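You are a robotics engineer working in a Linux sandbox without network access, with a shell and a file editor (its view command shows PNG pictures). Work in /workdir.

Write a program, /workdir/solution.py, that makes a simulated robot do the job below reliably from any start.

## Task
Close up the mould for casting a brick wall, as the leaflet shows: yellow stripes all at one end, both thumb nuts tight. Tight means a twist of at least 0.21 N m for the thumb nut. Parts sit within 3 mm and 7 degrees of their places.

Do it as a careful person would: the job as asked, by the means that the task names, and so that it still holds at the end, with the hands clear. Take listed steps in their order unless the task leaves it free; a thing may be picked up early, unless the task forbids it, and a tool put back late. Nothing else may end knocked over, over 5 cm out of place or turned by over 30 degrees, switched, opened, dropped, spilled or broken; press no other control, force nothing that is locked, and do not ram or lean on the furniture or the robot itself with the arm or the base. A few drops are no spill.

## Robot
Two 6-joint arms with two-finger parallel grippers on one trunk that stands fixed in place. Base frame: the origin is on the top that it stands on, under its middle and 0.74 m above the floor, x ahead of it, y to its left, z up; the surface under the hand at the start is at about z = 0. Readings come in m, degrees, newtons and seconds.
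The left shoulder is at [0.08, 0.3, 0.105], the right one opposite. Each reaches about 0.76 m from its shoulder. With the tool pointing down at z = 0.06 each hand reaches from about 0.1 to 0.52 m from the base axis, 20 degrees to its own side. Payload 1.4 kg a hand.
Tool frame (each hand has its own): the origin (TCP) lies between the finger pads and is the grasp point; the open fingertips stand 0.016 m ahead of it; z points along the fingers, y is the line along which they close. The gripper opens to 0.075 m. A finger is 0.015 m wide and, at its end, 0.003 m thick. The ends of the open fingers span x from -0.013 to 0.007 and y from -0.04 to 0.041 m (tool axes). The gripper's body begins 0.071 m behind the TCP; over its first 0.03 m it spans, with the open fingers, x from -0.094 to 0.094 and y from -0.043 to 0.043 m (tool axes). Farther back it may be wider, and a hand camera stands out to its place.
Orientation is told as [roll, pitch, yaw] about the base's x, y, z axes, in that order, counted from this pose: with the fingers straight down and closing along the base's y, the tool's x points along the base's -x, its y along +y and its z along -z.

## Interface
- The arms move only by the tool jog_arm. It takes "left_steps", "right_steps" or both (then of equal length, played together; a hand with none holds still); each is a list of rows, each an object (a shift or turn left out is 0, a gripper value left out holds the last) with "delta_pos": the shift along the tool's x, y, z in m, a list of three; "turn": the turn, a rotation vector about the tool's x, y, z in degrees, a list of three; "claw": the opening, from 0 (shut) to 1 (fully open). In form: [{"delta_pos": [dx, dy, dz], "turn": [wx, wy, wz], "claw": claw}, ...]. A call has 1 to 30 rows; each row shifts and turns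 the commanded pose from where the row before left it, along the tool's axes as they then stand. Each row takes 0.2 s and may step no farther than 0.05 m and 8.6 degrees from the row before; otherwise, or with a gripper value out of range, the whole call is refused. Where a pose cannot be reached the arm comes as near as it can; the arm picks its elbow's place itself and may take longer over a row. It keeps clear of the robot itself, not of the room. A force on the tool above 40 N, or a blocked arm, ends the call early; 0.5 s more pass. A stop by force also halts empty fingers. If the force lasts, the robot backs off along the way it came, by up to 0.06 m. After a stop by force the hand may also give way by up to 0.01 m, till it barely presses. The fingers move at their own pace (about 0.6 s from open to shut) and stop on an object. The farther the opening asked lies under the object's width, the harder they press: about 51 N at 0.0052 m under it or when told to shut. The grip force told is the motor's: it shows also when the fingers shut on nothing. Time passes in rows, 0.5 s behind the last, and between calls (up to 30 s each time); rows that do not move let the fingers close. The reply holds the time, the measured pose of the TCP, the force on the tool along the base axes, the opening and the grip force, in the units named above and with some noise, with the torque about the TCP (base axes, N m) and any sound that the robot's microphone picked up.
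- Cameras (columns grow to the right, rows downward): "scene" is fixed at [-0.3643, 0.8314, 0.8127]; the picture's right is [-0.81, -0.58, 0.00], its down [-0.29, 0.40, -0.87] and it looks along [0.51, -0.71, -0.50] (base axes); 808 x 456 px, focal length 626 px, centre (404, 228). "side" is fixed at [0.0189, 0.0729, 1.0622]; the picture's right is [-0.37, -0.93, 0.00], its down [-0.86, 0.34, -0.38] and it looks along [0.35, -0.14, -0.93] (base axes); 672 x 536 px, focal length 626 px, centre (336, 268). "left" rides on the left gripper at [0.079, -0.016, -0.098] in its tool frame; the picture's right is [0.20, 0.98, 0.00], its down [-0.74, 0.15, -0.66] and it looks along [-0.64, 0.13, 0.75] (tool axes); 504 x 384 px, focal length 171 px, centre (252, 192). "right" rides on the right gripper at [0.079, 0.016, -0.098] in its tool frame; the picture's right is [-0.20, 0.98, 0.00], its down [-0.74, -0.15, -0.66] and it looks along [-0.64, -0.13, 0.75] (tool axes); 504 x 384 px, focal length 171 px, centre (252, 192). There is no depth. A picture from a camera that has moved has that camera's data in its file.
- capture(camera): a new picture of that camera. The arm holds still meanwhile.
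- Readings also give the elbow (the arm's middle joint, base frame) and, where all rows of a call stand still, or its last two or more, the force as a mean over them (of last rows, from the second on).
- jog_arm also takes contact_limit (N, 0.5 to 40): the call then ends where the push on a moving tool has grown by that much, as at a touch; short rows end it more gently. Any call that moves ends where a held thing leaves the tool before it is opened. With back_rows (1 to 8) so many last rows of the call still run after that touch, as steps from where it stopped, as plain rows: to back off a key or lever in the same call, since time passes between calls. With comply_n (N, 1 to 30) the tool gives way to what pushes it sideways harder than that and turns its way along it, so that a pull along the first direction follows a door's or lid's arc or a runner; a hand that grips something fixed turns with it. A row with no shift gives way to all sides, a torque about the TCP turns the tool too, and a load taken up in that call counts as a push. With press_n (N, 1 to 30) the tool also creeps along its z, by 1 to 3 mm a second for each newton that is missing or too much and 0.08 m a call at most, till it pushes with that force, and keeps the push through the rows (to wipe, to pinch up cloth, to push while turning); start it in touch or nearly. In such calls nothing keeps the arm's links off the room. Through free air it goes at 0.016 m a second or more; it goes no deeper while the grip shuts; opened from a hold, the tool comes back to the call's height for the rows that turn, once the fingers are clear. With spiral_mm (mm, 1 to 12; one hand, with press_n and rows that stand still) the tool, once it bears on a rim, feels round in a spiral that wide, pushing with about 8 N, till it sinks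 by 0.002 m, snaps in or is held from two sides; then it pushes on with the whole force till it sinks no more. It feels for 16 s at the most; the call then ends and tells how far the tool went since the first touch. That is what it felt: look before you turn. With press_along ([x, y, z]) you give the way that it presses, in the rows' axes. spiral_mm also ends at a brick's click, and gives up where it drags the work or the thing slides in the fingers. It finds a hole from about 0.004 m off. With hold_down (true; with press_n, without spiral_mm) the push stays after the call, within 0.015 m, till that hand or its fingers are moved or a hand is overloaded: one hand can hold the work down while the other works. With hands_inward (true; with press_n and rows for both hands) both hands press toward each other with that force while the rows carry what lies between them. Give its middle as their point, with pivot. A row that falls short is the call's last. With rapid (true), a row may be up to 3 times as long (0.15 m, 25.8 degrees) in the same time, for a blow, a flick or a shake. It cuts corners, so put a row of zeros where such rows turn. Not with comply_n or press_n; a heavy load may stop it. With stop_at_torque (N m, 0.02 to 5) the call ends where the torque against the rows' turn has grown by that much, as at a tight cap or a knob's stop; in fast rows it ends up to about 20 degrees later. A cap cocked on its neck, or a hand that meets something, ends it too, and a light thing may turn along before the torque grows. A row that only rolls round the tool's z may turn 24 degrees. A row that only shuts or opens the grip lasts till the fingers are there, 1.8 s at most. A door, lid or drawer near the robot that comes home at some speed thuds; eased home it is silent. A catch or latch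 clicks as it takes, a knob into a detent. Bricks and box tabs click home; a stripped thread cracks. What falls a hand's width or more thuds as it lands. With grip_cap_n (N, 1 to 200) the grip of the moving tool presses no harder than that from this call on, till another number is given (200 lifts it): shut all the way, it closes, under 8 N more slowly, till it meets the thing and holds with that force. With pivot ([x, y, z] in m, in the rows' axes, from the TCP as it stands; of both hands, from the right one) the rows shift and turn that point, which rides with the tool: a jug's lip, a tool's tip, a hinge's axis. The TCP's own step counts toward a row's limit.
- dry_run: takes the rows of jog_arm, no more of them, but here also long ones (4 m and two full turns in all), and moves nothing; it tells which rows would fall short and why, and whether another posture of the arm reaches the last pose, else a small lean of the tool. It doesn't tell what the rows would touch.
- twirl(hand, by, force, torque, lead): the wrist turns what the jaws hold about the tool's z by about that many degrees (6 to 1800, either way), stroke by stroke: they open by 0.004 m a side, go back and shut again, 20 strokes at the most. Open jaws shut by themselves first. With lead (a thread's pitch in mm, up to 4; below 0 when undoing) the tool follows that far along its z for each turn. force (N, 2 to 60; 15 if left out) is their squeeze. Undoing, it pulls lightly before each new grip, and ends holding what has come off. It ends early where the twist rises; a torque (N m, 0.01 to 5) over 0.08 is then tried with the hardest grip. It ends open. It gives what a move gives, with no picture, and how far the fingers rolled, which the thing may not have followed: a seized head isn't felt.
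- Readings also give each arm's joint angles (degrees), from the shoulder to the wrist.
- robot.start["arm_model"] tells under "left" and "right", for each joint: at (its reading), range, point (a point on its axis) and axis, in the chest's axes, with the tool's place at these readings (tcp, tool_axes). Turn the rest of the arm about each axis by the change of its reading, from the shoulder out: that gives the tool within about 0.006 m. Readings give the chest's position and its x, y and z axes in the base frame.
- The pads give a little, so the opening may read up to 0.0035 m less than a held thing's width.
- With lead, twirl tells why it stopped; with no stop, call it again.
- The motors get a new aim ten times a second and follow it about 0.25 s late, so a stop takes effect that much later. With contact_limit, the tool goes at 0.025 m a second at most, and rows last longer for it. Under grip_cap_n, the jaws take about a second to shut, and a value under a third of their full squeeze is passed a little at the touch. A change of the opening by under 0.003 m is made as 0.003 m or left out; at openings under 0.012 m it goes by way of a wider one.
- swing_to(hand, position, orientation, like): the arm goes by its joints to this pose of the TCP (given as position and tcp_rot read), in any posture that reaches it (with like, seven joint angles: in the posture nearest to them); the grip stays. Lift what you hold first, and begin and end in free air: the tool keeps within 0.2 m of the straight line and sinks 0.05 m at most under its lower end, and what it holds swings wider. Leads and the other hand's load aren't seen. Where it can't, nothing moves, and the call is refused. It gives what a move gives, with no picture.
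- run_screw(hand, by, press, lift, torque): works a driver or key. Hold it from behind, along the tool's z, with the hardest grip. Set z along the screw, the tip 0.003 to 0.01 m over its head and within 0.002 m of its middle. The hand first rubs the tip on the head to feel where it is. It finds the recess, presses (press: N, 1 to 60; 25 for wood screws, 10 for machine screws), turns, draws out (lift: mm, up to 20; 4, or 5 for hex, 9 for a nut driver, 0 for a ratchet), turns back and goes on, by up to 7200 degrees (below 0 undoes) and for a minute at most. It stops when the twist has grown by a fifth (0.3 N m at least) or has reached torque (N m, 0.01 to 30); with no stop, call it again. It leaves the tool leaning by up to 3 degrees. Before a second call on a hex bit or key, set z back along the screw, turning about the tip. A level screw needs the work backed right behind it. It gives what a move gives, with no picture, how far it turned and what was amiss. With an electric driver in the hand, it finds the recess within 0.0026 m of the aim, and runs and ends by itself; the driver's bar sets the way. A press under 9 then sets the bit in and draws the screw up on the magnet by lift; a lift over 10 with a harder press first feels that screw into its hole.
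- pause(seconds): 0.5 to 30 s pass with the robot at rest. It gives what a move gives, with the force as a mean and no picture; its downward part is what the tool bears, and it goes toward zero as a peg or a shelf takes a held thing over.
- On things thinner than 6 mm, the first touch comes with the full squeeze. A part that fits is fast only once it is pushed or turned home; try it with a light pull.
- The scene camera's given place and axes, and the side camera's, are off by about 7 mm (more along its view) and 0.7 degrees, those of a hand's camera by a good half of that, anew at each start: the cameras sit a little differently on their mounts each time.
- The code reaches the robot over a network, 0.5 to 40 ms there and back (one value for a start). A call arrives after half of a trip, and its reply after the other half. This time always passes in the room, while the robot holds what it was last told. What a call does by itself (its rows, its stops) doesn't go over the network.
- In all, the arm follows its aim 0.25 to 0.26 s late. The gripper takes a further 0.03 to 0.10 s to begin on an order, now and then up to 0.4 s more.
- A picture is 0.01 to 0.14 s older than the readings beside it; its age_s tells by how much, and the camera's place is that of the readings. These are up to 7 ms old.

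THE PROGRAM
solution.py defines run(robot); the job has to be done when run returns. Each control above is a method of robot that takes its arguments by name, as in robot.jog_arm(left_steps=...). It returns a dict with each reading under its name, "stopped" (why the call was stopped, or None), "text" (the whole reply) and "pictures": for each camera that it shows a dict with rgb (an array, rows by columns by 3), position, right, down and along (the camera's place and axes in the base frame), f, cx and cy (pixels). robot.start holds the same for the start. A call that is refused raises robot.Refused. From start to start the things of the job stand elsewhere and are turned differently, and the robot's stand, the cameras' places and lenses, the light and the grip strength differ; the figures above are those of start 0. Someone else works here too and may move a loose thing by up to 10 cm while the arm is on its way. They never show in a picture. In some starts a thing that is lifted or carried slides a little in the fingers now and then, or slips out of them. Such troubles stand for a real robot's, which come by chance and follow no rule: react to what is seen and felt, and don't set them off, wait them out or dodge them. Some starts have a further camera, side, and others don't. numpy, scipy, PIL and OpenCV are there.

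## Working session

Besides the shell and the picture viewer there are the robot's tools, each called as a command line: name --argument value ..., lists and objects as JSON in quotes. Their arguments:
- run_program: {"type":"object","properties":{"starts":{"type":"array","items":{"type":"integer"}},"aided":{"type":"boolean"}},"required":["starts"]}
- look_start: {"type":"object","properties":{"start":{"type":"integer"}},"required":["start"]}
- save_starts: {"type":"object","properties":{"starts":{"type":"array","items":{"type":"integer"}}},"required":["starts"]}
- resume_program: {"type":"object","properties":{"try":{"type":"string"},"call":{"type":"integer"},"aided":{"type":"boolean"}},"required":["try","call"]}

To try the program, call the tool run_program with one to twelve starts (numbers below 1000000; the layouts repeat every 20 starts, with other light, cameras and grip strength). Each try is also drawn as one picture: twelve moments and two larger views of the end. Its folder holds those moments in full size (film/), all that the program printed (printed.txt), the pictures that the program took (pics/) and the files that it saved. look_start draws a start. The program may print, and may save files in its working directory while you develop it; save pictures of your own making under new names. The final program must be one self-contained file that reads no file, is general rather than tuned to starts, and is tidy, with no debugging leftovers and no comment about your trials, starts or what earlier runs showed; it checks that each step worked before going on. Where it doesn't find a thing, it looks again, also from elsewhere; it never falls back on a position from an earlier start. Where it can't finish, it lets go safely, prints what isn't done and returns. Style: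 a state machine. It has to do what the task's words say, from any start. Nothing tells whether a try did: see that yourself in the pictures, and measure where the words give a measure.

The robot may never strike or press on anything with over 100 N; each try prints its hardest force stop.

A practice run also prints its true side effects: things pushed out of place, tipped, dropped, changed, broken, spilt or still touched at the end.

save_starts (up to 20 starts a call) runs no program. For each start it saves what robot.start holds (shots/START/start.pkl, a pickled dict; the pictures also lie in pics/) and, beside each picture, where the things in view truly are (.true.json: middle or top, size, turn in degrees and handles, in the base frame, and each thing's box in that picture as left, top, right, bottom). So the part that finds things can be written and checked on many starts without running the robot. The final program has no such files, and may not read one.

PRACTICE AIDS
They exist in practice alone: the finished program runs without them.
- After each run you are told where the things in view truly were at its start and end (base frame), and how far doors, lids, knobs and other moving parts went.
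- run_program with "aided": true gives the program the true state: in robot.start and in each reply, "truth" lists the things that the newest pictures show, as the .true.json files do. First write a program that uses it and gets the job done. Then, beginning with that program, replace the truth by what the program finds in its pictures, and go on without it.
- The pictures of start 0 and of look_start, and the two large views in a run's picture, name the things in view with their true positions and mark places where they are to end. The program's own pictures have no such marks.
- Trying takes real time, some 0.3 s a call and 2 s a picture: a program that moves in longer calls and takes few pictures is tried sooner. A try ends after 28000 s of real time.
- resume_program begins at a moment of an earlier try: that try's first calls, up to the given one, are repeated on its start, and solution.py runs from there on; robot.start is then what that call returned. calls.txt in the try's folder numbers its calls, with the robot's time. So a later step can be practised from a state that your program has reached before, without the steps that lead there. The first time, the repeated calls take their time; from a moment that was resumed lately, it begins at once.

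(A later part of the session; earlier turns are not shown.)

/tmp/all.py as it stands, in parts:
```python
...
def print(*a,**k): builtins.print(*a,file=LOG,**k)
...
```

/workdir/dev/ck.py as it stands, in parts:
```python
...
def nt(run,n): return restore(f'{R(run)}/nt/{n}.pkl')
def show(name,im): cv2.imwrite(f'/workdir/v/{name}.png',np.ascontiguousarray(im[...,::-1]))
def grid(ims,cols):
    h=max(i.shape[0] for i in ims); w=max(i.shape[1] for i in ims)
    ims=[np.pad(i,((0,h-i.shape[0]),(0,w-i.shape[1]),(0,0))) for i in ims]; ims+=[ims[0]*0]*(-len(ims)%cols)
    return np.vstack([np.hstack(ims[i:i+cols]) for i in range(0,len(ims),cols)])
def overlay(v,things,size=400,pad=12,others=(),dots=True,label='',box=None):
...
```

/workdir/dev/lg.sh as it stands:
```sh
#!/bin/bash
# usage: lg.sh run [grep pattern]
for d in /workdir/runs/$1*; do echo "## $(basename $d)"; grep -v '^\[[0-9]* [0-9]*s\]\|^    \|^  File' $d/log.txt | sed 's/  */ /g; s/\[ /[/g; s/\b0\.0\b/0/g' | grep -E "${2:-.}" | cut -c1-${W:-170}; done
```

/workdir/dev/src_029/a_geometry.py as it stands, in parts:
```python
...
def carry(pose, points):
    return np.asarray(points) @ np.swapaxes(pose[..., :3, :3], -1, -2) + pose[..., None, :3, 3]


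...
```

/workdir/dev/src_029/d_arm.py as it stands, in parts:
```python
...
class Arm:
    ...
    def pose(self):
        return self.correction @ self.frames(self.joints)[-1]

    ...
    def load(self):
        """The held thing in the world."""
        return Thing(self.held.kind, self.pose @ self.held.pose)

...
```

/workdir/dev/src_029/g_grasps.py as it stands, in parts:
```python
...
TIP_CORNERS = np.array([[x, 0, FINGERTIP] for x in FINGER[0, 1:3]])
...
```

run_program --starts '[126,127,130,131,132,133,134,135]' --aided true

```text
start 126: the program ran to its end; ended at 967 s after 717 calls; force stops 2, the hardest at 47 N; side effects: none; picture: runs/029_start126/film.png
truly, at the start (base frame, m): mould clamp base middle [0.293, -0.234, 0.04], turned -89.0 degrees; lower mould half middle [0.142, -0.079, 0.009], turned -74.0 degrees; window core middle [0.283, 0.003, 0.013], turned 30.0 degrees; door core middle [0.37, -0.138, 0.013], turned -11.0 degrees; window core middle [0.173, 0.033, 0.013], turned -41.0 degrees; round vent core middle [0.225, -0.223, 0.013], turned -146.0 degrees; upper mould half middle [0.435, 0.014, 0.008], turned -98.0 degrees; plywood clamp plate middle [0.43, -0.225, 0.015], turned -90.0 degrees; pressure collar middle [0.195, -0.38, 0.005], turned -16.0 degrees; pouring cup middle [0.359, -0.44, 0.018], turned -17.0 degrees; air riser middle [0.219, -0.18, 0.019], turned -175.0 degrees; air riser middle [0.346, -0.485, 0.019], turned -70.0 degrees; thumb nut middle [0.293, -0.393, 0.008], turned -113.0 degrees; thumb nut middle [0.303, -0.466, 0.008], turned -24.0 degrees; slate roof middle [0.43, 0.235, 0.026], turned -90.0 degrees; grooved timber post middle [0.31, 0.273, 0.041], turned -90.0 degrees
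truly, at the end (base frame, m): mould clamp base middle [0.293, -0.234, 0.04], turned -89.0 degrees; lower mould half middle [0.293, -0.234, 0.018], turned -89.0 degrees; window core middle [0.297, -0.254, 0.027], turned -89.0 degrees; door core middle [0.29, -0.226, 0.027], turned -90.0 degrees; window core middle [0.296, -0.198, 0.027], turned -89.0 degrees; round vent core middle [0.157, -0.203, 0.007], turned -106.0 degrees; upper mould half middle [0.435, 0.014, 0.008], turned -98.0 degrees; plywood clamp plate middle [0.43, -0.225, 0.015], turned -90.0 degrees; pressure collar middle [0.132, -0.381, 0.005], turned -165.0 degrees; pressure collar middle [0.195, -0.38, 0.005], turned -16.0 degrees; pouring cup middle [0.359, -0.44, 0.018], turned -17.0 degrees; air riser middle [0.219, -0.18, 0.019], turned -175.0 degrees; air riser middle [0.346, -0.485, 0.019], turned -70.0 degrees; thumb nut middle [0.293, -0.393, 0.008], turned -113.0 degrees; thumb nut middle [0.303, -0.466, 0.008], turned -24.0 degrees; grooved timber post middle [0.26, 0.273, 0.041], turned -90.0 degrees

start 127: the program ran to its end; ended at 1068 s after 653 calls; force stops 0; side effects: none; picture: runs/029_start127/film.png
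truly, at the start (base frame, m): mould clamp base middle [0.221, -0.185, 0.04], turned 92.0 degrees; lower mould half middle [0.128, 0.08, 0.009], turned 94.0 degrees; window core middle [0.286, 0.003, 0.013], turned 47.0 degrees; door core middle [0.269, 0.132, 0.013], turned -145.0 degrees; window core middle [0.1, -0.153, 0.013], turned -130.0 degrees; round vent core middle [0.146, -0.12, 0.013], turned 55.0 degrees; upper mould half middle [0.346, 0.154, 0.008], turned 80.0 degrees; plywood clamp plate middle [0.38, -0.125, 0.015], turned -90.0 degrees; pressure collar middle [0.442, -0.279, 0.005], turned -114.0 degrees; pressure collar middle [0.319, -0.371, 0.005], turned 148.0 degrees; pouring cup middle [0.3, -0.05, 0.018], turned -20.0 degrees; air riser middle [0.499, -0.388, 0.019], turned 96.0 degrees; air riser middle [0.323, -0.246, 0.019], turned -94.0 degrees; thumb nut middle [0.214, -0.341, 0.008], turned 66.0 degrees; thumb nut middle [0.283, -0.42, 0.008], turned 77.0 degrees; slate roof middle [0.38, 0.335, 0.026], turned -90.0 degrees
truly, at the end (base frame, m): mould clamp base middle [0.22, -0.186, 0.04], turned 92.0 degrees; lower mould half middle [0.22, -0.186, 0.018], turned 92.0 degrees; window core middle [0.215, -0.166, 0.026], turned 2.0 degrees; door core middle [0.223, -0.194, 0.026], turned -89.0 degrees; window core middle [0.217, -0.222, 0.026], turned -178.0 degrees; round vent core middle [0.213, -0.143, 0.026], turned -23.0 degrees; upper mould half middle [0.22, -0.186, 0.035], turned 91.0 degrees; plywood clamp plate middle [0.221, -0.186, 0.048], turned 92.0 degrees; pressure collar middle [0.218, -0.091, 0.058], turned -127.0 degrees; pressure collar middle [0.223, -0.281, 0.058], turned 155.0 degrees; pouring cup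 middle [0.223, -0.244, 0.061], turned 1.0 degrees; air riser middle [0.205, -0.127, 0.062], turned 147.0 degrees; air riser middle [0.233, -0.125, 0.062], turned -63.0 degrees; thumb nut middle [0.223, -0.282, 0.07], turned 141.0 degrees; thumb nut middle [0.217, -0.09, 0.07], turned 135.0 degrees; grooved timber post middle [0.26, 0.325, 0.041], turned -90.0 degrees

start 130: the program ran to its end; ended at 1340 s after 1006 calls; force stops 0; side effects: none; picture: runs/029_start130/film.png
truly, at the start (base frame, m): mould clamp base middle [0.235, -0.131, 0.04], turned -32.0 degrees; lower mould half middle [0.265, 0.148, 0.009], turned -169.0 degrees; window core middle [0.486, -0.039, 0.013], turned -46.0 degrees; door core middle [0.163, -0.007, 0.013], turned -97.0 degrees; window core middle [0.222, 0.049, 0.013], turned -119.0 degrees; round vent core middle [0.334, 0.216, 0.013], turned 94.0 degrees; upper mould half middle [0.451, 0.159, 0.008], turned -87.0 degrees; plywood clamp plate middle [0.43, -0.125, 0.015], turned -90.0 degrees; pressure collar middle [0.481, -0.347, 0.005], turned -35.0 degrees; pressure collar middle [0.329, -0.297, 0.005], turned -33.0 degrees; pouring cup middle [0.253, -0.35, 0.018], turned -99.0 degrees; air riser middle [0.181, -0.402, 0.019], turned 41.0 degrees; air riser middle [0.223, -0.429, 0.019], turned 56.0 degrees; thumb nut middle [0.265, -0.296, 0.008], turned -140.0 degrees; thumb nut middle [0.312, -0.36, 0.008], turned 86.0 degrees; slate roof middle [0.43, 0.335, 0.026], turned -90.0 degrees
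truly, at the end (base frame, m): mould clamp base middle [0.235, -0.131, 0.04], turned -32.0 degrees; lower mould half middle [0.235, -0.131, 0.018], turned -32.0 degrees; window core middle [0.254, -0.139, 0.026], turned -122.0 degrees; door core middle [0.226, -0.13, 0.026], turned 148.0 degrees; window core middle [0.206, -0.109, 0.027], turned -122.0 degrees; round vent core middle [0.275, -0.149, 0.026], turned -152.0 degrees; upper mould half middle [0.235, -0.132, 0.035], turned -32.0 degrees; plywood clamp plate middle [0.235, -0.131, 0.048], turned -32.0 degrees; pressure collar middle [0.316, -0.182, 0.058], turned -2.0 degrees; pressure collar middle [0.154, -0.081, 0.058], turned -35.0 degrees; pouring cup middle [0.186, -0.101, 0.061], turned -94.0 degrees; air riser middle [0.279, -0.176, 0.062], turned 9.0 degrees; air riser middle [0.294, -0.152, 0.062], turned 153.0 degrees; thumb nut middle [0.154, -0.081, 0.07], turned -122.0 degrees; thumb nut middle [0.317, -0.182, 0.07], turned -173.0 degrees; grooved timber post middle [0.26, 0.325, 0.041], turned -90.0 degrees

start 131: the program ran to its end; ended at 997 s after 645 calls; force stops 0; side effects: none; picture: runs/029_start131/film.png
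truly, at the start (base frame, m): mould clamp base middle [0.219, -0.069, 0.04], turned 178.0 degrees; lower mould half middle [0.279, 0.124, 0.009], turned -90.0 degrees; window core middle [0.452, 0.016, 0.013], turned -30.0 degrees; door core middle [0.314, 0.014, 0.013], turned -146.0 degrees; window core middle [0.495, -0.108, 0.013], turned 20.0 degrees; round vent core middle [0.221, 0.011, 0.013], turned 22.0 degrees; upper mould half middle [0.427, 0.159, 0.008], turned 166.0 degrees; plywood clamp plate middle [0.43, -0.125, 0.015], turned -90.0 degrees; pressure collar middle [0.228, -0.147, 0.005], turned 163.0 degrees; pressure collar middle [0.277, -0.308, 0.005], turned 74.0 degrees; pouring cup middle [0.344, -0.208, 0.018], turned -115.0 degrees; air riser middle [0.48, -0.298, 0.019], turned -86.0 degrees; air riser middle [0.296, -0.403, 0.019], turned -104.0 degrees; thumb nut middle [0.243, -0.21, 0.008], turned 126.0 degrees; thumb nut middle [0.177, -0.344, 0.008], turned 154.0 degrees; slate roof middle [0.43, 0.335, 0.026], turned -90.0 degrees
truly, at the end (base frame, m): mould clamp base middle [0.219, -0.068, 0.04], turned 178.0 degrees; lower mould half middle [0.219, -0.068, 0.018], turned 178.0 degrees; window core middle [0.199, -0.071, 0.026], turned 178.0 degrees; round vent core middle [0.176, -0.072, 0.026], turned 41.0 degrees; upper mould half middle [0.22, -0.067, 0.035], turned 178.0 degrees; plywood clamp plate middle [0.218, -0.069, 0.048], turned 178.0 degrees; pressure collar middle [0.123, -0.065, 0.058], turned -67.0 degrees; pressure collar middle [0.315, -0.073, 0.058], turned 106.0 degrees; pouring cup middle [0.277, -0.071, 0.061], turned -124.0 degrees; air riser middle [0.158, -0.08, 0.062], turned -19.0 degrees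; air riser middle [0.159, -0.053, 0.062], turned -62.0 degrees; thumb nut middle [0.123, -0.065, 0.07], turned 69.0 degrees; thumb nut middle [0.315, -0.072, 0.07], turned -167.0 degrees; grooved timber post middle [0.26, 0.325, 0.041], turned -90.0 degrees; grooved timber post middle [0.26, 0.373, 0.041], turned -90.0 degrees; grooved timber post middle [0.26, 0.277, 0.041], turned -90.0 degrees

start 132: the program ran to its end; ended at 1430 s after 1105 calls; force stops 0; side effects: none; picture: runs/029_start132/film.png
truly, at the start (base frame, m): mould clamp base middle [0.163, -0.056, 0.04], turned -106.0 degrees; lower mould half middle [0.183, 0.202, 0.009], turned 161.0 degrees; window core middle [0.276, -0.021, 0.013], turned -107.0 degrees; door core middle [0.554, 0.146, 0.013], turned 156.0 degrees; window core middle [0.288, -0.116, 0.013], turned -18.0 degrees; round vent core middle [0.429, 0.068, 0.013], turned 1.0 degrees; upper mould half middle [0.395, 0.147, 0.008], turned -12.0 degrees; plywood clamp plate middle [0.43, -0.125, 0.015], turned -90.0 degrees; pressure collar middle [0.483, -0.359, 0.005], turned 160.0 degrees; pressure collar middle [0.362, -0.099, 0.005], turned -76.0 degrees; pouring cup middle [0.232, -0.314, 0.018], turned 72.0 degrees; air riser middle [0.187, -0.324, 0.019], turned 175.0 degrees; air riser middle [0.369, -0.166, 0.019], turned 116.0 degrees; thumb nut middle [0.328, -0.213, 0.008], turned 134.0 degrees; thumb nut middle [0.258, -0.223, 0.008], turned -53.0 degrees; slate roof middle [0.43, 0.335, 0.026], turned -90.0 degrees
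truly, at the end (base frame, m): mould clamp base middle [0.165, -0.055, 0.04], turned -109.0 degrees; lower mould half middle [0.165, -0.055, 0.018], turned -109.0 degrees; window core middle [0.162, -0.075, 0.026], turned -108.0 degrees; door core middle [0.165, -0.046, 0.026], turned 71.0 degrees; window core middle [0.181, -0.022, 0.026], turned -19.0 degrees; round vent core middle [0.157, -0.097, 0.026], turned 2.0 degrees; upper mould half middle [0.166, -0.054, 0.035], turned -109.0 degrees; plywood clamp plate middle [0.165, -0.056, 0.048], turned -109.0 degrees; pressure collar middle [0.134, -0.147, 0.058], turned -153.0 degrees; pressure collar middle [0.196, 0.035, 0.058], turned -44.0 degrees; pouring cup middle [0.183, -0.002, 0.061], turned 168.0 degrees; air riser middle [0.133, -0.109, 0.062], turned -35.0 degrees; air riser middle [0.159, -0.118, 0.062], turned 23.0 degrees; thumb nut middle [0.134, -0.146, 0.07], turned 49.0 degrees; thumb nut middle [0.196, 0.036, 0.07], turned -28.0 degrees; grooved timber post middle [0.26, 0.325, 0.041], turned -90.0 degrees

start 133: the program ran to its end; ended at 1302 s after 679 calls; force stops 0; side effects: none; picture: runs/029_start133/film.png
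truly, at the start (base frame, m): mould clamp base middle [0.227, -0.233, 0.04], turned -92.0 degrees; lower mould half middle [0.208, 0.039, 0.009], turned -39.0 degrees; window core middle [0.331, 0.103, 0.013], turned 179.0 degrees; door core middle [0.036, -0.105, 0.013], turned -108.0 degrees; window core middle [0.012, -0.176, 0.013], turned 165.0 degrees; round vent core middle [0.398, -0.234, 0.013], turned -95.0 degrees; upper mould half middle [0.364, -0.019, 0.008], turned -79.0 degrees; plywood clamp plate middle [0.33, -0.225, 0.015], turned -90.0 degrees; pressure collar middle [0.097, -0.43, 0.005], turned 143.0 degrees; pressure collar middle [0.372, -0.407, 0.005], turned -53.0 degrees; pouring cup middle [0.18, -0.399, 0.018], turned 39.0 degrees; air riser middle [0.266, -0.541, 0.019], turned -43.0 degrees; air riser middle [0.39, -0.281, 0.019], turned -138.0 degrees; thumb nut middle [0.255, -0.41, 0.008], turned 116.0 degrees; thumb nut middle [0.152, -0.494, 0.008], turned 133.0 degrees; water butt middle [0.375, 0.366, 0.015], turned -90.0 degrees
truly, at the end (base frame, m): mould clamp base middle [0.228, -0.233, 0.04], turned -92.0 degrees; lower mould half middle [0.228, -0.233, 0.018], turned -92.0 degrees; window core middle [0.231, -0.253, 0.026], turned 178.0 degrees; door core middle [0.226, -0.225, 0.026], turned -92.0 degrees; window core middle [0.234, -0.197, 0.026], turned -2.0 degrees; round vent core middle [0.233, -0.276, 0.026], turned 171.0 degrees; upper mould half middle [0.229, -0.234, 0.035], turned -92.0 degrees; plywood clamp plate middle [0.228, -0.233, 0.048], turned -92.0 degrees; pressure collar middle [0.232, -0.137, 0.058], turned -56.0 degrees; pressure collar middle [0.224, -0.328, 0.058], turned -5.0 degrees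; pouring cup middle [0.23, -0.176, 0.061], turned -161.0 degrees; air riser middle [0.212, -0.293, 0.062], turned 41.0 degrees; air riser middle [0.24, -0.294, 0.062], turned 170.0 degrees; thumb nut middle [0.224, -0.329, 0.07], turned 50.0 degrees; thumb nut middle [0.232, -0.137, 0.07], turned 131.0 degrees; grooved timber post middle [0.21, 0.273, 0.041], turned -90.0 degrees

start 134: the program ran to its end; ended at 1064 s after 742 calls; force stops 0; side effects: none; picture: runs/029_start134/film.png
truly, at the start (base frame, m): mould clamp base middle [0.294, -0.134, 0.04], turned -88.0 degrees; lower mould half middle [0.285, 0.107, 0.009], turned -112.0 degrees; window core middle [0.409, 0.225, 0.013], turned -68.0 degrees; door core middle [0.084, 0.072, 0.013], turned 125.0 degrees; window core middle [0.187, -0.18, 0.013], turned -133.0 degrees; round vent core middle [0.364, -0.222, 0.013], turned -38.0 degrees; upper mould half middle [0.433, 0.149, 0.008], turned 3.0 degrees; plywood clamp plate middle [0.43, -0.125, 0.015], turned -90.0 degrees; pressure collar middle [0.375, -0.115, 0.005], turned -60.0 degrees; pressure collar middle [0.56, -0.384, 0.005], turned -68.0 degrees; pouring cup middle [0.193, -0.264, 0.018], turned -55.0 degrees; air riser middle [0.37, -0.162, 0.019], turned 10.0 degrees; air riser middle [0.311, -0.282, 0.019], turned 39.0 degrees; thumb nut middle [0.231, -0.373, 0.008], turned -69.0 degrees; thumb nut middle [0.312, -0.341, 0.008], turned 99.0 degrees; slate roof middle [0.43, 0.335, 0.026], turned -90.0 degrees
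truly, at the end (base frame, m): mould clamp base middle [0.294, -0.134, 0.04], turned -88.0 degrees; lower mould half middle [0.294, -0.134, 0.018], turned -88.0 degrees; window core middle [0.299, -0.154, 0.026], turned 2.0 degrees; door core middle [0.291, -0.126, 0.026], turned -88.0 degrees; window core middle [0.297, -0.098, 0.026], turned -178.0 degrees; round vent core middle [0.302, -0.177, 0.026], turned -22.0 degrees; upper mould half middle [0.294, -0.134, 0.035], turned -88.0 degrees; plywood clamp plate middle [0.294, -0.135, 0.048], turned -88.0 degrees; pressure collar middle [0.291, -0.038, 0.058], turned -110.0 degrees; pressure collar middle [0.297, -0.23, 0.058], turned -19.0 degrees; pouring cup middle [0.292, -0.077, 0.061], turned 65.0 degrees; air riser middle [0.31, -0.194, 0.062], turned 4.0 degrees; air riser middle [0.283, -0.195, 0.062], turned -146.0 degrees; thumb nut middle [0.29, -0.038, 0.07], turned 21.0 degrees; thumb nut middle [0.297, -0.23, 0.07], turned 67.0 degrees; grooved timber post middle [0.26, 0.325, 0.041], turned -90.0 degrees

start 135: the program ran to its end; ended at 1718 s after 921 calls; force stops 0; side effects: none; picture: runs/029_start135/film.png
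truly, at the start (base frame, m): mould clamp base middle [0.164, -0.13, 0.04], turned -2.0 degrees; lower mould half middle [0.216, 0.019, 0.009], turned -167.0 degrees; window core middle [0.32, -0.15, 0.013], turned -10.0 degrees; door core middle [0.286, -0.217, 0.013], turned 8.0 degrees; window core middle [0.144, -0.334, 0.013], turned 96.0 degrees; round vent core middle [0.269, 0.116, 0.013], turned -128.0 degrees; upper mould half middle [0.384, -0.016, 0.008], turned -99.0 degrees; plywood clamp plate middle [0.38, -0.225, 0.015], turned -90.0 degrees; pressure collar middle [0.477, -0.447, 0.005], turned -12.0 degrees; pressure collar middle [0.303, -0.502, 0.005], turned 167.0 degrees; pouring cup middle [0.262, -0.296, 0.018], turned 81.0 degrees; air riser middle [0.216, -0.247, 0.019], turned 77.0 degrees; air riser middle [0.264, -0.255, 0.019], turned 89.0 degrees; thumb nut middle [0.301, -0.417, 0.008], turned -120.0 degrees; thumb nut middle [0.249, -0.42, 0.008], turned -5.0 degrees; slate roof middle [0.38, 0.235, 0.026], turned -90.0 degrees
truly, at the end (base frame, m): mould clamp base middle [0.164, -0.13, 0.04], turned -2.0 degrees; lower mould half middle [0.164, -0.131, 0.018], turned -2.0 degrees; window core middle [0.128, -0.125, 0.026], turned 88.0 degrees; door core middle [0.156, -0.133, 0.026], turned -2.0 degrees; window core middle [0.184, -0.127, 0.026], turned -92.0 degrees; round vent core middle [0.207, -0.126, 0.026], turned 8.0 degrees; upper mould half middle [0.164, -0.131, 0.035], turned -3.0 degrees; plywood clamp plate middle [0.164, -0.13, 0.048], turned -2.0 degrees; pressure collar middle [0.259, -0.134, 0.058], turned 118.0 degrees; pressure collar middle [0.069, -0.127, 0.058], turned 20.0 degrees; pouring cup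 middle [0.105, -0.128, 0.061], turned 106.0 degrees; air riser middle [0.223, -0.146, 0.062], turned 116.0 degrees; air riser middle [0.224, -0.118, 0.062], turned 97.0 degrees; thumb nut middle [0.26, -0.134, 0.07], turned -140.0 degrees; thumb nut middle [0.068, -0.127, 0.07], turned 43.0 degrees; grooved timber post middle [0.21, 0.273, 0.041], turned -90.0 degrees
```

```bash
cd /workdir; W=150 bash dev/lg.sh 029 'Trouble|reach|gone|search|END|relay|confirm|Error|INJECT|slid|mould \[|lost|Not done|stop.*force|heard' | sed 's/Trouble: injected.//; s/ calls / /' | grep -v '^$'
```

```text
## 029_start126
 confirm 131 collar [-103.1 -465.8 5.0] 0.66 0.87 -> 0.66 0.87 False 0 T[0.1 -0.2 0] 0
 confirm 143 window core [-62.0 -51.9 12.5] 0.69 0.55 -> 0.69 0.55 False 0 T[0 -0.1 0.5] 0
INJECT lower mould half 0.89 [62.5 -338.6 87.1]
 confirm 171 lower mould half [61.2 -315.6 20.8] 0.48 1.05 -> 0.93 1.42 True 0 T[-0.2 -0.4 0.2] 0
INJECT window core 0.96 [61.2 -282.3 80.7]
 confirm 236 window core [50.1 -286.2 30.9] 0.34 0.50 -> 0.86 0.92 True 79 T[-0.1 0.2 0.1] 79
Trouble: the window core may not sit in its place.
 confirm 283 window core [62.7 -282.7 27.9] 0.37 0.40 -> 0.85 0.81 True 164 T[0.3 -0.3 3.1] 16
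 [stop] 316 jog_arm stopped in row 4 (right hand): the force on the tool passed its limit at 47 N (the readings are from after the stop); the commande
 [stop] 320 jog_arm stopped in row 9 (right hand): the force on the tool passed its limit at 46 N (the readings are from after the stop); the commande
Trouble: the window core may not sit in its place.
 confirm 336 window core [61.2 -283.2 26.5] 0.57 0.40 -> 0.57 0.40 False 0 T[-0.2 -0.8 0.5] 0
INJECT vent core 0.01 [-9.5 -308.7 70.2]
 gone door core 0.07 88 T[-10.1 -81.2 0.5] 0
 confirm 388 door core [156.1 -234.2 17.6] 0.17 0.06 -> 0.38 0.16 True 113 T[-31.1 -68.8 -4.6] 0
 confirm 404 vent core [-77.3 -287.7 6.5] 0.76 0.94 -> 0.76 0.94 False 90 T[-0.7 -0.3 0.5] 90
 searched [-131.1 -426.2 108.9 -186.2] ['door core']
 confirm 448 door core [125.5 -302.7 12.5] 0.82 0.87 -> 0.82 0.87 False 0 T[-0.5 -0.3 0.5] 0
 searched [-251.1 -546.2 228.9 -66.2] []
Trouble: no hand can bring the vent core.
 confirm 519 window core [44.7 -279.8 33.5] 0.60 0.66 -> 0.60 0.66 False 0 T[0.3 -0.2 1.5] 0
 searched [-57.3 -402.7 182.7 -162.7] []
Trouble: no hand can bring the vent core.
 confirm 591 vent core [-77.3 -287.5 6.5] 0.71 0.89 -> 0.71 0.89 False 90 T[-0.7 -0.5 0.5] 90
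 searched [-197.7 -407.5 42.3 -167.5] []
Trouble: no hand can bring the vent core.
 confirm 629 vent core [-77.0 -287.8 6.5] 0.76 0.89 -> 0.76 0.89 False 90 T[-1.0 -0.2 0.5] 90
 searched [-197.3 -407.5 42.7 -167.5] []
Trouble: no hand can bring the vent core.
 confirm 666 vent core [-77.2 -287.8 6.5] 0.71 0.88 -> 0.71 0.88 False 90 T[-0.8 -0.2 0.5] 90
 searched [-197.0 -407.8 43.0 -167.8] []
Trouble: no hand can bring the vent core.
 confirm 703 vent core [-80.0 -286.8 6.5] 0.71 0.89 -> 0.71 0.89 False 90 T[2.0 -1.2 0.5] 90
 searched [-197.2 -407.8 42.8 -167.8] []
Trouble: no hand can bring the vent core.
Not done: step 3, vent core not placed; step 4, upper mould half not placed; step 5, clamp plate not placed; step 6, collar not placed; step 6, collar
END 717 966.6 s; real 1163 MB 451 cpu 297
## 029_start127
 confirm /77 air riser [313.4 -572.4 19.0] 0.78 0.91 -> 0.78 0.91 False 0 T[0.6 -0.6 0] 0
 confirm /84 window core [208.1 26.8 12.5] 0.21 0.25 -> 0.21 0.25 False 0 T[-107.1 -208.8 0.5] 0
 confirm /91 window core [323.3 -557.6 8.0] 0.21 0.28 -> 0.21 0.28 False 90 T[-222.3 375.6 5.0] 0
 confirm 118 window core [-273.1 56.2 37.0] 0.07 0.04 -> 0.24 0.19 True 149 T[188.1 -394.2 -24.0] 0
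 confirm 128 window core [-85.0 -337.5 12.5] 0.69 0.57 -> 0.69 0.57 False 0 T[0 -0.5 0.5] 0
 searched [-280.0 -650.0 400.0 80.0] []
 slid 0.68 0.88 [-0 0.8 -4.1]
 slid 0.88 0.88 [0 0 -0]
 slid 0.88 0.89 [-0 0 -0]
 slid 0.77 0.97 [-1.0 -0 -3.2]
Trouble: the collar may not sit in its place.
 confirm 304 collar [38.4 -465.7 58.0] 0.91 1.00 -> 0.91 1.00 False 0 T[0.6 -0.3 0] 0
END 653 1067.6 s; real 1674 MB 392 cpu 137
## 029_start130
 confirm /98 window core [251.3 -223.5 12.5] 0.78 0.72 -> 0.78 0.72 False 0 T[-0.3 -0.5 0.5] 0
INJECT window core 0.09 [-14.2 -150.1 71.8]
 confirm 163 window core [-14.5 -148.0 12.5] 0.70 0.59 -> 0.70 0.59 False 0 T[0.5 0 0.5] 0
 searched [-132.7 -267.4 107.3 -27.4] []
INJECT upper mould half 0.26 [130.2 -180.0 114.8]
 confirm 304 upper mould half [136.6 -193.3 20.5] 0.36 0.68 -> 0.98 1.31 True 12 T[0.4 -0.7 0.5] 13
 searched [15.4 -304.2 255.4 -64.2] []
 slid 0.77 0.95 [-0.4 0.3 -0.1]
 slid 0.95 0.95 [-0 0 0.1]
Trouble: the clamp plate may not sit in its place.
 confirm 378 clamp plate [0.3 -316.1 47.9] 0.97 1.39 -> 0.97 1.39 False 0 T[-0.3 0.1 0.1] 0
INJECT collar 0.17 [96.3 -481.4 78.4]
 confirm 419 collar [125.4 -477.6 43.2] 0.17 0.07 -> 0.26 0.27 True 141 T[7.6 56.6 -38.2] 0
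 confirm 431 collar [12.0 -544.4 2.5] 0.16 0.23 -> 0.34 0.34 True 172 T[121.0 123.4 2.5] 0
 confirm 443 collar [61.1 -384.0 40.0] 0.23 0.25 -> 0.32 0.40 True 68 T[71.9 -37.0 -35.0] 0
 searched [-22.1 -601.9 217.9 -361.9] ['collar']
 confirm 476 collar [132.9 -420.8 5.0] 0.96 0.98 -> 0.96 0.98 False 0 T[0.1 -0.2 0] 0
 searched [-142.1 -650.0 337.9 -241.9] []
INJECT thumb nut 0.92 [80.7 -383.0 107.0]
 confirm 588 thumb nut [81.3 -362.3 84.7] 0.22 0.11 -> 0.22 0.11 False 90 T[56.7 -17.7 -76.7] 0
 confirm 615 thumb nut [137.4 -379.9 7.5] 0.94 0.95 -> 0.94 0.95 False 0 T[0.6 -0.1 0.5] 0
 searched [-36.3 -502.6 203.7 -262.6] []
END 1006 1340.3 s; real 2022 MB 422 cpu 193
## 029_start131
 confirm /86 window core [259.8 -293.1 12.5] 0.77 0.73 -> 0.77 0.73 False 0 T[0.2 0.1 0.5] 0
Trouble: the collar may not sit in its place.
 confirm 267 collar [79.2 -256.6 58.0] 0.95 1.05 -> 0.95 1.05 False 0 T[-0.2 -0.4 0] 0
END 645 996.8 s; real 1619 MB 423 cpu 105
## 029_start132
== lower mould half left 4.4 lean 0 relay
INJECT window core 0.65 [-59.0 -208.4 84.3]
 confirm 181 window core [-43.6 -192.8 32.9] 0.37 0.17 -> 0.86 0.87 True 90 T[-0.4 -1.2 0.1] 90
== door core left 6.7 lean 30 relay
Trouble: no hand can bring the window core.
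 confirm 309 window core [-44.2 -193.0 32.4] 0.57 0.59 -> 0.84 0.85 True 90 T[0.2 -1.0 0.6] 90
 searched [-163.6 -312.8 76.4 -72.8] []
== window core left 12.1 lean 38 relay
Trouble: the window core did not go in.
Trouble: the window core did not go in.
 slid 0.67 0.92 [-0.4 -1.8 -0.7]
Trouble: the collar may not sit in its place.
 confirm 531 collar [-99.4 -333.4 57.9] 0.88 1.02 -> 0.88 1.02 False 0 T[0.4 -0.6 0.1] 0
 833 lost 0.43 161.472918214387 T[3.2 -0.9 0.1] 0
Trouble: the mould is not where it was.
 mould [np.float64(0.6), np.float64(0.87), np.float64(0.46)] T[-0.1 0.1 0.1] 0
Trouble: the thumb nut is not tight yet.
INJECT air riser 0.97 [-68.7 -301.2 101.5]
 confirm 015 air riser [-70.8 -302.1 71.7] 0.44 0.48 -> 0.92 0.98 True 0 T[0.8 0.1 0.3] 0
END 1105 1430.3 s; real 2216 MB 406 cpu 183
## 029_start133
 confirm /78 thumb nut [17.2 -578.2 7.5] 0.94 1.07 -> 0.94 1.07 False 0 T[-0.2 -0.8 0.5] 0
 confirm /84 window core [-122.8 -260.5 12.5] 0.78 0.62 -> 0.78 0.62 False 0 T[-0.2 -0.5 0.5] 0
Trouble: the right arm found no free way.
Trouble: the right arm found no free way.
Trouble: the right arm found no free way.
Trouble: the right arm found no free way.
Trouble: the right arm found no free way.
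 confirm 134 window core [-125.6 -261.5 12.5] 0.74 0.49 -> 0.74 0.49 False 0 T[-0.4 -0.5 0.5] 0
 searched [-244.9 -381.6 -4.9 -141.6] []
Trouble: the right arm found no free way.
Trouble: the right arm found no free way.
Trouble: the right arm found no free way.
Trouble: the right arm found no free way.
Trouble: the right arm found no free way.
 confirm 164 window core [-125.2 -260.2 12.5] 0.71 0.47 -> 0.71 0.47 False 0 T[0.2 -0.8 0.5] 0
 searched [-245.9 -380.9 -5.9 -140.9] []
Trouble: the collar may not sit in its place.
 confirm 323 collar [96.4 -221.3 57.9] 0.96 1.07 -> 0.96 1.07 False 0 T[-0.4 -0.7 0.1] 0
END 679 1302.0 s; real 2039 MB 437 cpu 322
## 029_start134
 slid 0.5 0.9 [-0.3 1.1 -6.0]
 slid 0.9 0.91 [-0 -0 0.2]
== window core left 4.3 lean 15 relay
 slid 0.31 0.94 [-0.9 2.7 -7.5]
 slid 0.94 0.94 [0 -0 -0]
 slid 0.94 0.94 [-0 0 0]
INJECT thumb nut 0.12 [-4.3 -556.1 64.1]
 confirm 384 thumb nut [-2.4 -557.8 7.5] 0.92 1.09 -> 0.92 1.09 False 0 T[0.4 -0.2 0.5] 0
 searched [-122.8 -650.0 117.2 -437.7] []
INJECT air riser 0.11 [136.1 -348.0 83.6]
 confirm 689 air riser [137.1 -346.4 19.0] 0.89 0.94 -> 0.89 0.94 False 0 T[-0.1 -0.6 0] 0
 searched [17.6 -466.8 257.6 -226.8] []
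END 742 1064.2 s; real 1608 MB 392 cpu 118
## 029_start135
 confirm /77 window core [-40.9 -418.2 12.5] 0.67 0.62 -> 0.67 0.62 False 0 T[-0.1 -0.8 0.5] 0
 slid 0.56 0.8 [-0.9 -0.3 -2.5]
 slid 0.8 0.82 [0 -0.1 -0]
 slid 0.82 0.88 [0.3 0 -1.6]
 slid 0.88 0.89 [-0 0 -0]
 [reach] 106 arm can: row 7 (row 7: the arm would meet the robot's body; short by 0.004 m and 0 degrees) [75 74 73 71 70 68 66 65 64] [79 79 79 79 79 
 [text] 106 right hand out of reach, approached as far as the arm can: row 7 (row 7: the arm would meet the robot's body; short by 0.004 m and 0 degre
 [reach] 107 arm can: row 2 (row 2: the arm would meet the robot's body; short by 0.005 m and 0 degrees) [67 65 64] [79 79 79]
 [reach] 108 arm can: row 2 (row 2: the arm would meet the robot's body; short by 0.006 m and 0 degrees) [67 65 64] [79 79 79]
Trouble: the fingers missed the window core.
 confirm 122 window core [-39.3 -418.0 12.5] 0.36 0.43 -> 0.36 0.43 False 0 T[-1.7 -1.0 0.5] 0
 confirm 130 window core [-81.3 -372.2 8.0] 0.21 0.09 -> 0.21 0.09 False 90 T[40.3 -46.8 5.0] 0
 searched [-161.1 -538.4 78.9 -298.4] ['window core']
 confirm 154 window core [-100.8 -216.4 35.5] 0.19 0.40 -> 0.27 0.33 True 150 T[59.8 -202.6 -22.5] 0
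 confirm 162 window core [167.8 -632.3 8.0] 0.29 0.19 -> 0.29 0.19 False 90 T[-208.8 213.3 5.0] 0
 confirm 170 window core [191.2 -632.2 8.0] 0.32 0.34 -> 0.32 0.34 False 90 T[-232.2 213.2 5.0] 0
 searched [-280.0 -650.0 198.9 -178.4] ['window core']
 confirm 198 window core [84.5 -247.4 20.0] 0.25 0.35 -> 0.25 0.35 False 90 T[50.5 12.4 -7.0] 0
 confirm 206 window core [323.1 -552.0 8.0] 0.18 0.29 -> 0.18 0.29 False 90 T[-188.1 317.0 5.0] 0
 searched [-280.0 -650.0 400.0 80.0] ['window core']
 confirm 235 window core [103.3 27.4 8.0] 0.20 0.29 -> 0.20 0.29 False 90 T[31.7 -262.4 5.0] 0
 [reach] 247 arm can: row 14 (row 14: the arm would meet the robot's body; short by 0.005 m and 2.0 degrees) [43 45 46 48 50 52 52 53 57 61 65 69 73 7
 [reach] 249 arm can: row 2 (row 2: the arm would meet the robot's body; short by 0.011 m and 6.0 degrees) [75 74 72 70 68 67 65 63 61 59 57 55 53 51 
 confirm 244 window core [-281.5 -105.2 35.4] 0.10 0.21 -> 0.24 0.31 True 110 T[240.5 -313.8 -22.4] 0
 confirm 252 window core [-169.9 -315.9 7.1] 0.14 0.11 -> 0.25 0.20 True 161 T[128.9 -103.1 5.9] 0
 searched [-280.0 -650.0 400.0 80.0] ['window core']
Trouble: the window core was not found.
 confirm 338 window core [-40.8 -418.2 9.8] 0.61 0.52 -> 0.70 0.56 True 180 T[-0.2 -0.8 3.2] 0
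 searched [-280.0 -650.0 400.0 80.0] []
Trouble: no hand can bring the window core.
 confirm 357 window core [-40.9 -418.4 12.5] 0.71 0.61 -> 0.71 0.61 False 0 T[-0.1 -0.6 0.5] 0
 searched [-160.8 -538.2 79.2 -298.2] []
== window core right 7.7 lean 30 relay
Trouble: the collar slipped out of the right hand.
 confirm 463 collar [124.4 -443.3 5.0] 0.96 1.07 -> 0.96 1.07 False 0 T[0.6 -0.7 0] 180
 searched [30.8 -595.2 270.8 -355.2] []
END 921 1717.8 s; real 2360 MB 433 cpu 337
```

```bash
cd /workdir && for s in 127 131 133; do W=170 bash dev/lg.sh 029_start$s . | grep -B6 'collar may not' | head -7; done; W=170 bash dev/lg.sh 029_start130 . | grep -B6 'plate may not'; W=170 bash dev/lg.sh 029_start126 . | sed -n '/confirm 236/,/confirm 336/p'
```

```text
 down [-0.3 0.5 15.8 -0.2 0.2 -0] [0.6 0.2 0.1]
 down [-0.1 0.4 9.5 -0.1 0.2 0] [1.1 -0.5 0.9]
 down [0.5 0.4 2.7 -0.2 0.1 -0] [0.7 0.5 2.5]
 down [0.3 0.6 1.9 -0.4 0.1 -0] [0 -0.1 17.5]
 297 sight 0.88 0.68 [0 0.1] [-0.4 0.1 -0.1 -0 -0 0] [0.4 0.4 2.8 -0.6 0.2 -0] T[-0.1 -0.5 0.3] 1
 301 released 0.81 [0.5 0.5 -0 0 0 0] T[1.0 -0.6 0] 0
Trouble: the collar may not sit in its place.
 down [0.2 0.4 9.5 0.3 0.1 0] [0 -0.6 0.4]
 down [0.5 0.6 3.2 0.3 0.1 -0] [0.7 0.4 1.3]
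 down [0.5 0.6 1.7 0 0.3 0] [0.2 -0.3 11.7]
 down [0.6 0.7 1.7 0 0.3 0] [0.4 0.3 12.0]
 260 sight 0.78 0.77 [0 -0.7] [0.2 0 0.1 -0 0.1 0] [0.1 0.9 2.7 -0.1 0.4 -0] T[-0.2 -0 0.3] 1
 264 released 0.86 [0.3 0.4 -0 0 0 0] T[-0.1 -0.3 0] 0
Trouble: the collar may not sit in its place.
 down [0.8 1.7 14.1 0.2 -0.4 0] [-0.3 -0.1 0.4]
 down [0.7 1.6 8.9 0.2 -0.2 -0] [-1.3 -0.3 1.3]
 down [0.4 1.4 2.9 0.2 -0.4 -0] [0.3 -0.3 1.2]
 down [0.9 1.8 2.0 0.7 -0.3 -0] [-3.6 2.8 13.0]
 316 sight 0.98 0.86 [0 -0.1] [0.4 -0.2 0.1 0 -0 0] [0.4 0.8 3.0 0.7 -0.3 -0] T[0.4 -0.8 0.1] 1
 320 released 0.81 [0.5 0.4 -0 -0 -0 0] T[-0.2 -0.7 0] 0
Trouble: the collar may not sit in its place.
 down [0.5 0.5 6.1 0 -0.4 -0.2] [0.4 -0.3 2.9]
 down [1.1 0 5.0 0.1 -0.5 -0.3] [-1.5 1.4 14.5]
 slid 0.77 0.95 [-0.4 0.3 -0.1]
 slid 0.95 0.95 [-0 0 0.1]
 369 sight 0.89 0.95 [0.2 -0.3] [0 0 -0 -0 -0 0] [-0.6 0.4 5.4 0.2 4.4 -0.2] T[-0.2 -0.8 -0.4] 5
 374 released 0.96 [0.6 -0.2 -0 -0 -0 -0.3] T[-0.2 -0.1 0] 0
Trouble: the clamp plate may not sit in its place.
 confirm 236 window core [50.1 -286.2 30.9] 0.34 0.50 -> 0.86 0.92 True 79 T[-0.1 0.2 0.1] 79
== window core right 3.2 lean 22 
 253 approach 0.63 0.63 [1.2 2.2 0] T[-1.7 -1.7 0.1] 79
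 at grasp [0.1 0.9 -1.4 0.1 -0.1 -0.1] [-0.3 -0.1 1.7]
 258 grip 0.55 w15.1 [-0.1 -0 0.6] [-7.7 0.1 29.2]
 263 sight 0.93 0.72 [-0.1 0.2] [1.1 -0.1 0.4 0 0.1 -0] [0.2 -1.0 28.7 0.4 0.4 -0.2] T[-0.5 -0.8 1.8] 1
 267 sight 0.94 0.71 [-0 -0.1] [0.9 -0.2 0.3 0 0 -0] [-0.1 0.6 10.0 -0.3 -0.2 -0.1] T[-1.2 -0.2 1.5] 1
 first [1.0 -0.9 5.4 -0.1 -0 -0.2] [2.0 0.6 6.2]
 down [0.4 -1.3 4.8 -0.1 -0 -0.2] [9.1 2.1 13.4]
 272 sight 0.93 0.65 [-0.2 -0.1] [1.2 0.1 0.4 0 0.1 -0] [0.4 -1.4 5.8 0 0 -0.3] T[0.1 -0.5 1.7] 1
 278 released 0.25 [-1.0 0.3 0 -0 -0 -0] T[1.4 -1.1 4.5] 16
Trouble: the window core may not sit in its place.
 confirm 283 window core [62.7 -282.7 27.9] 0.37 0.40 -> 0.85 0.81 True 164 T[0.3 -0.3 3.1] 16
== window core right inf lean 82 
== window core right 1.6 lean 0 
 301 approach 0.65 0.69 [0.3 -0 0] T[-0.4 -0.6 0.5] 0
 at grasp [0.6 -0.3 -0.5 0.1 0.2 0] [0.1 -1.0 1.6]
 306 grip 0.73 w14.9 [0.1 0.7 -0] [-2.5 0 28.0]
 311 sight 0.88 0.75 [-0.1 -0.1] [0.1 0.3 0.1 -0 -0 -0] [-0.6 -1.9 28.8 -0.3 -0.4 0.4] T[-0.3 -0.5 0.7] 1
 315 sight 0.88 0.76 [0.1 -0.1] [0.2 0.3 0.1 0 0.1 -0] [-0.4 -3.3 23.9 0.2 0.7 0.1] T[-0.9 -1.0 0.6] 1
 [stop] 316 jog_arm stopped in row 4 (right hand): the force on the tool passed its limit at 47 N (the readings are from after the stop); the commanded pose is now the me
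 [text] 316 stops so far: 1, the hardest at 47 N
 319 sight 0.88 0.70 [-0 0] [0.1 -0.1 0 -0 0.1 0] [0.6 -4.5 24.5 0 0.8 -0.1] T[-0.7 -0 0] 1
 [stop] 320 jog_arm stopped in row 9 (right hand): the force on the tool passed its limit at 46 N (the readings are from after the stop); the commanded pose is now the me
 first [0.7 -5.0 24.4 0.1 1.0 -0.2] [1.4 -0.3 18.8]
 [stop] 321 jog_arm stopped in row 3 (right hand): it sank and bears again, or is held from two sides; the commanded pose is now the measured one
 spiral [-2.8 -15.4 9.6 -3.5 0.8 -0.1] [0.4 0.1 5.2]
 down [-1.5 -13.8 8.3 -3.1 0.8 -0.5] [-3.0 0 10.7]
 325 sight 0.91 0.76 [0 0.1] [0.1 0.3 0.1 -0 0.1 -0] [-3.7 -15.5 8.0 -3.4 1.0 -0.3] T[-0.5 -1.2 0.6] 3
 331 released 0.51 [-0.3 0.5 0 -0 -0 0] T[-0.5 -1.2 0.5] 0
Trouble: the window core may not sit in its place.
 confirm 336 window core [61.2 -283.2 26.5] 0.57 0.40 -> 0.57 0.40 False 0 T[-0.2 -0.8 0.5] 0
```

```bash
cd /workdir && export OMP_NUM_THREADS=1 OPENBLAS_NUM_THREADS=1; for s in 127 131 133 132; do W=130 bash dev/lg.sh 029_start$s . | grep -A3 '== collar' | grep -E '==|grip|at grasp'; done; cat > dev/t1.py <<'EOF'
exec(open('/workdir/dev/ck.py').read())
ims=[]
for r,n in (('029_start127',297),('029_start131',260),('029_start133',316)):
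    v,tag,T=nt(r,n); ims.append(overlay(v,T[:1],size=400,pad=45,label=f'{r} {n}'))
    tool=v.pose@v.hand[0]; print(carry(tool,TIP_CORNERS)*1000, T[0].pose[:3,3]*1000)
show('a',grid(ims,3))
EOF
python3 dev/t1.py
```

```text
== collar right 0.3 lean 8 
 at grasp [-1.1 -0.7 0.6 -0.3 -0.6 -0.6] [0.9 -0.6 -0.1]
 286 grip 0.67 w20.2 [-0.3 -1.2 -0] [0.9 -0.1 17.8]
== collar right 0.3 lean 8 
 at grasp [-0.5 0.7 0.5 0 -0.1 -0.1] [-0.5 0.1 -0.3]
 316 grip 0.70 w21.1 [-0.4 0.4 -0] [-0.9 0.5 18.6]
== collar right 0.3 lean 8 
 at grasp [-0.4 -0.2 -0.5 0.5 0.1 0.5] [-0.9 -0.3 1.6]
 248 grip 0.75 w19.8 [0.4 -0.4 -0] [-0.6 -0.4 18.6]
== collar right 0.4 lean 0 
 at grasp [0.3 -0.1 -0.1 -0.1 0.2 0.6] [-0.7 -0.2 -0.1]
 279 grip 0.72 w20.8 [-0.5 -0.3 -0] [-1.5 0 18.2]
== collar right 1.4 lean 15 
 at grasp [-0 -0.4 -0.6 -0.1 -0.3 0.1] [-0.3 0 0]
 304 grip 0.72 w20.3 [-0.1 -0.3 -0] [-3.1 -0.2 19.4]
== collar right 0.3 lean 0 
 at grasp [1.2 -0.4 0.1 0 0.3 0.5] [-0.3 0.8 -0.4]
 335 grip 0.83 w20.5 [0.1 -1.0 0] [-1.9 -0 17.8]
== collar right 0.3 lean 8 
 at grasp [0.1 -0.3 -1.9 0.2 -0.5 0.2] [0.1 0.7 0.7]
 460 grip 0.77 w20.1 [0.4 -0.8 0] [-0.3 -0.2 20.2]
== collar right 0.3 lean 8 
 at grasp [0.4 0 -0.8 -0.1 0.1 -0.7] [0.6 0.3 0]
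 498 grip 0.69 w20.3 [0.1 -0 0] [-1.6 -0.3 19.4]
[[  43.90 -466.53   58.78]
 [  33.14 -464.98   57.12]] [  38.20 -465.56   55.71]
[[  82.10 -254.10   59.09]
 [  73.53 -260.83   57.56]] [  79.24 -256.95   55.69]
[[  94.53 -219.78   58.68]
 [ 102.44 -226.84   61.62]] [  96.66 -221.22   55.92]
```

View /workdir/v/a.png

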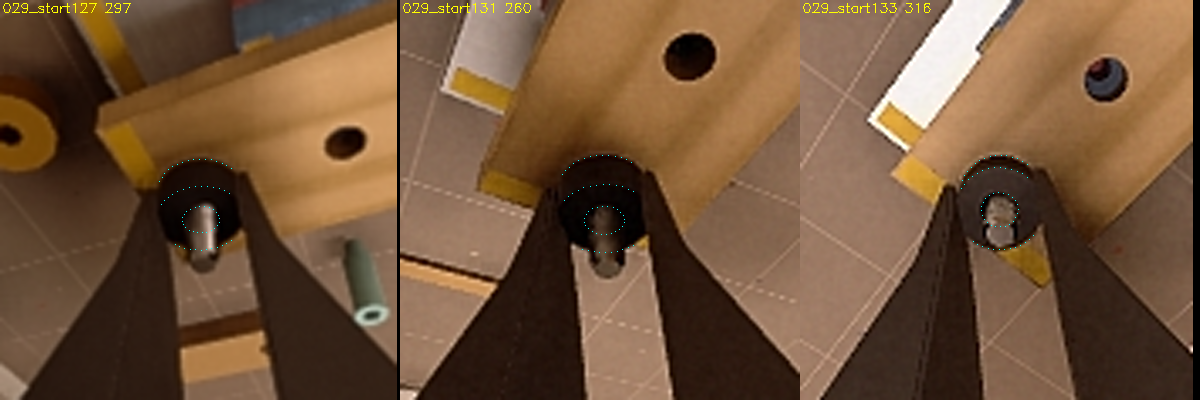

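```bash
cd /workdir && python3 - <<'EOF'
import pickle,glob,re
for r,n in (('029_start127',297),('029_start131',260),('029_start133',316)):
    T=pickle.load(open(f'runs/{r}/truths.pkl','rb'))
    for m,L in T:
        if n-8<=m<=n+4: print(r[-3:],m,[(t['name'][:8],t['foot_top_z'],t['tilt']) for t in L if t['name'] in('plywood clamp plate','pressure collar','upper mould half') and t['centre'][2]>.03])
for d in sorted(glob.glob('runs/02[459]_*')):
    L=open(d+'/log.txt').read().split('\n'); out=[]
    for i,l in enumerate(L):
        if l.startswith('== collar'):
            D=[]
            for k in L[i+1:]:
                if k.startswith('==') : break
                if k.startswith('  down'): D=re.findall(r'-?\d+\.\d',k)
            if D: out.append(f"{l.split()[2][0]}{l.split()[5]}: z{D[2]} F{D[8]}")
    print(d[-3:],out,end=' ')
EOF
```

```text
127 289 [('upper mo', [0.027, 0.043], 0), ('plywood ', [0.043, 0.053], 0), ('pressure', [0.091, 0.101], 0)]
127 291 [('upper mo', [0.027, 0.043], 0), ('plywood ', [0.043, 0.053], 0), ('pressure', [0.084, 0.095], 0)]
127 297 [('upper mo', [0.027, 0.043], 0), ('plywood ', [0.043, 0.053], 0), ('pressure', [0.056, 0.066], 1)]
127 301 [('upper mo', [0.027, 0.043], 0), ('plywood ', [0.043, 0.053], 0), ('pressure', [0.053, 0.063], 0)]
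131 253 [('upper mo', [0.027, 0.043], 0), ('plywood ', [0.043, 0.053], 0), ('pressure', [0.085, 0.095], 0)]
131 260 [('upper mo', [0.027, 0.043], 0), ('plywood ', [0.043, 0.053], 0), ('pressure', [0.056, 0.066], 1)]
131 264 [('upper mo', [0.027, 0.043], 0), ('plywood ', [0.043, 0.053], 0), ('pressure', [0.053, 0.063], 0)]
133 309 [('upper mo', [0.027, 0.043], 0), ('plywood ', [0.043, 0.053], 0), ('pressure', [0.083, 0.093], 1)]
133 316 [('upper mo', [0.027, 0.043], 0), ('plywood ', [0.043, 0.053], 0), ('pressure', [0.056, 0.066], 1)]
133 320 [('upper mo', [0.027, 0.043], 0), ('plywood ', [0.043, 0.053], 0), ('pressure', [0.053, 0.063], 0)]
120 ['r0: z-0.4 F4.0', 'r8: z-1.1 F1.0'] 122 ['r8: z0.2 F1.0', 'r22: z1.8 F15.0'] 123 [] 124 ['r8: z2.6 F12.0', 'r0: z-0.2 F4.1'] 125 [] 126 [] 127 [] 128 [] 129 [] 130 [] 123 ['r0: z2.5 F14.8', 'r0: z2.3 F14.2'] 125 ['r0: z0.2 F-0.6', 'r0: z1.9 F12.6'] 126 ['r0: z-0.1 F3.0'] 127 [] 128 ['r0: z-0.0 F-0.1', 'r0: z-0.5 F1.1'] 129 ['r0: z0.0 F0.1'] 130 [] 131 [] 126 [] 127 ['r8: z1.9 F17.5', 'r8: z-0.0 F1.1'] 130 ['r0: z-1.0 F4.9', 'r8: z-1.0 F5.2'] 131 ['r8: z1.7 F12.0', 'r0: z-0.7 F4.2'] 132 ['r8: z-0.6 F4.0', 'r8: z1.9 F19.2'] 133 ['r15: z2.0 F13.0', 'r0: z-0.4 F5.0'] 134 ['r0: z-0.6 F0.6', 'r15: z-0.6 F2.1'] 135 ['r0: z-0.5 F4.0', 'r0: z-0.5 F2.7'] 
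```

```bash
cd /workdir && export OMP_NUM_THREADS=1 OPENBLAS_NUM_THREADS=1; W=130 bash dev/lg.sh 029_start133 . | sed -n '/confirm \/84/,/collar may/p' | grep -E '==' | head -16 | cut -c1-44 | paste - - - ; grep -E '^\[.*approach' runs/029_start133/log.txt | head -4;  W=130 bash dev/lg.sh 029_start135 . | grep -B5 'reach\] 106' | cut -c1-100; grep -E '^\[10[0-9]' runs/029_start135/log.txt; grep -B3 -m1 'no hand' runs/029_start126/log.txt
```

```text
== lower mould half right 0.2 lean 8 	== window core right 0.7 lean 15 	== window core right 1.1 lean 22 
== window core right 3.3 lean 8 	== vent core right 0.1 lean 0 	== window core right 1.1 lean 15 
== door core right 2.6 lean 0 	== upper mould half right 0.1 lean 0 	== clamp plate right 0.1 lean 0 
== collar right 1.4 lean 15 		
[89 274s] approach
[108 303s] approach
[140 420s] approach
[171 539s] approach
 first [-0 -0.9 0 0.2 0.1 0.1] [0.8 0.9 3.8]
 97 sight 0.88 0.88 [0 -0.1] [0.1 -0.2 -0 -0.1 0.6 -0] [0.3 -0.6 0.3 0.2 -0.5 0.1] T[0.2 -0.9 0.7] 1
 101 released 0.92 [0.1 0.1 -0 -0 -0 0.1] T[0.3 -0.6 0] 0
== window core right 4.2 lean 30 
 105 approach 0.51 0.84 [-0.2 -0.1 0] T[0.1 -0.6 0.5] 0
 [reach] 106 arm can: row 7 (row 7: the arm would meet the robot's body; short by 0.004 m and 0 degr
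[101 213s] choose
[101 213s] plan
[101 213s] approach
[105 229s] grip
[109 235s] recover
[494 659s] plan
== vent core right inf lean 82 
== window core right inf lean 82 
Trouble: no hand can bring the vent core.
```

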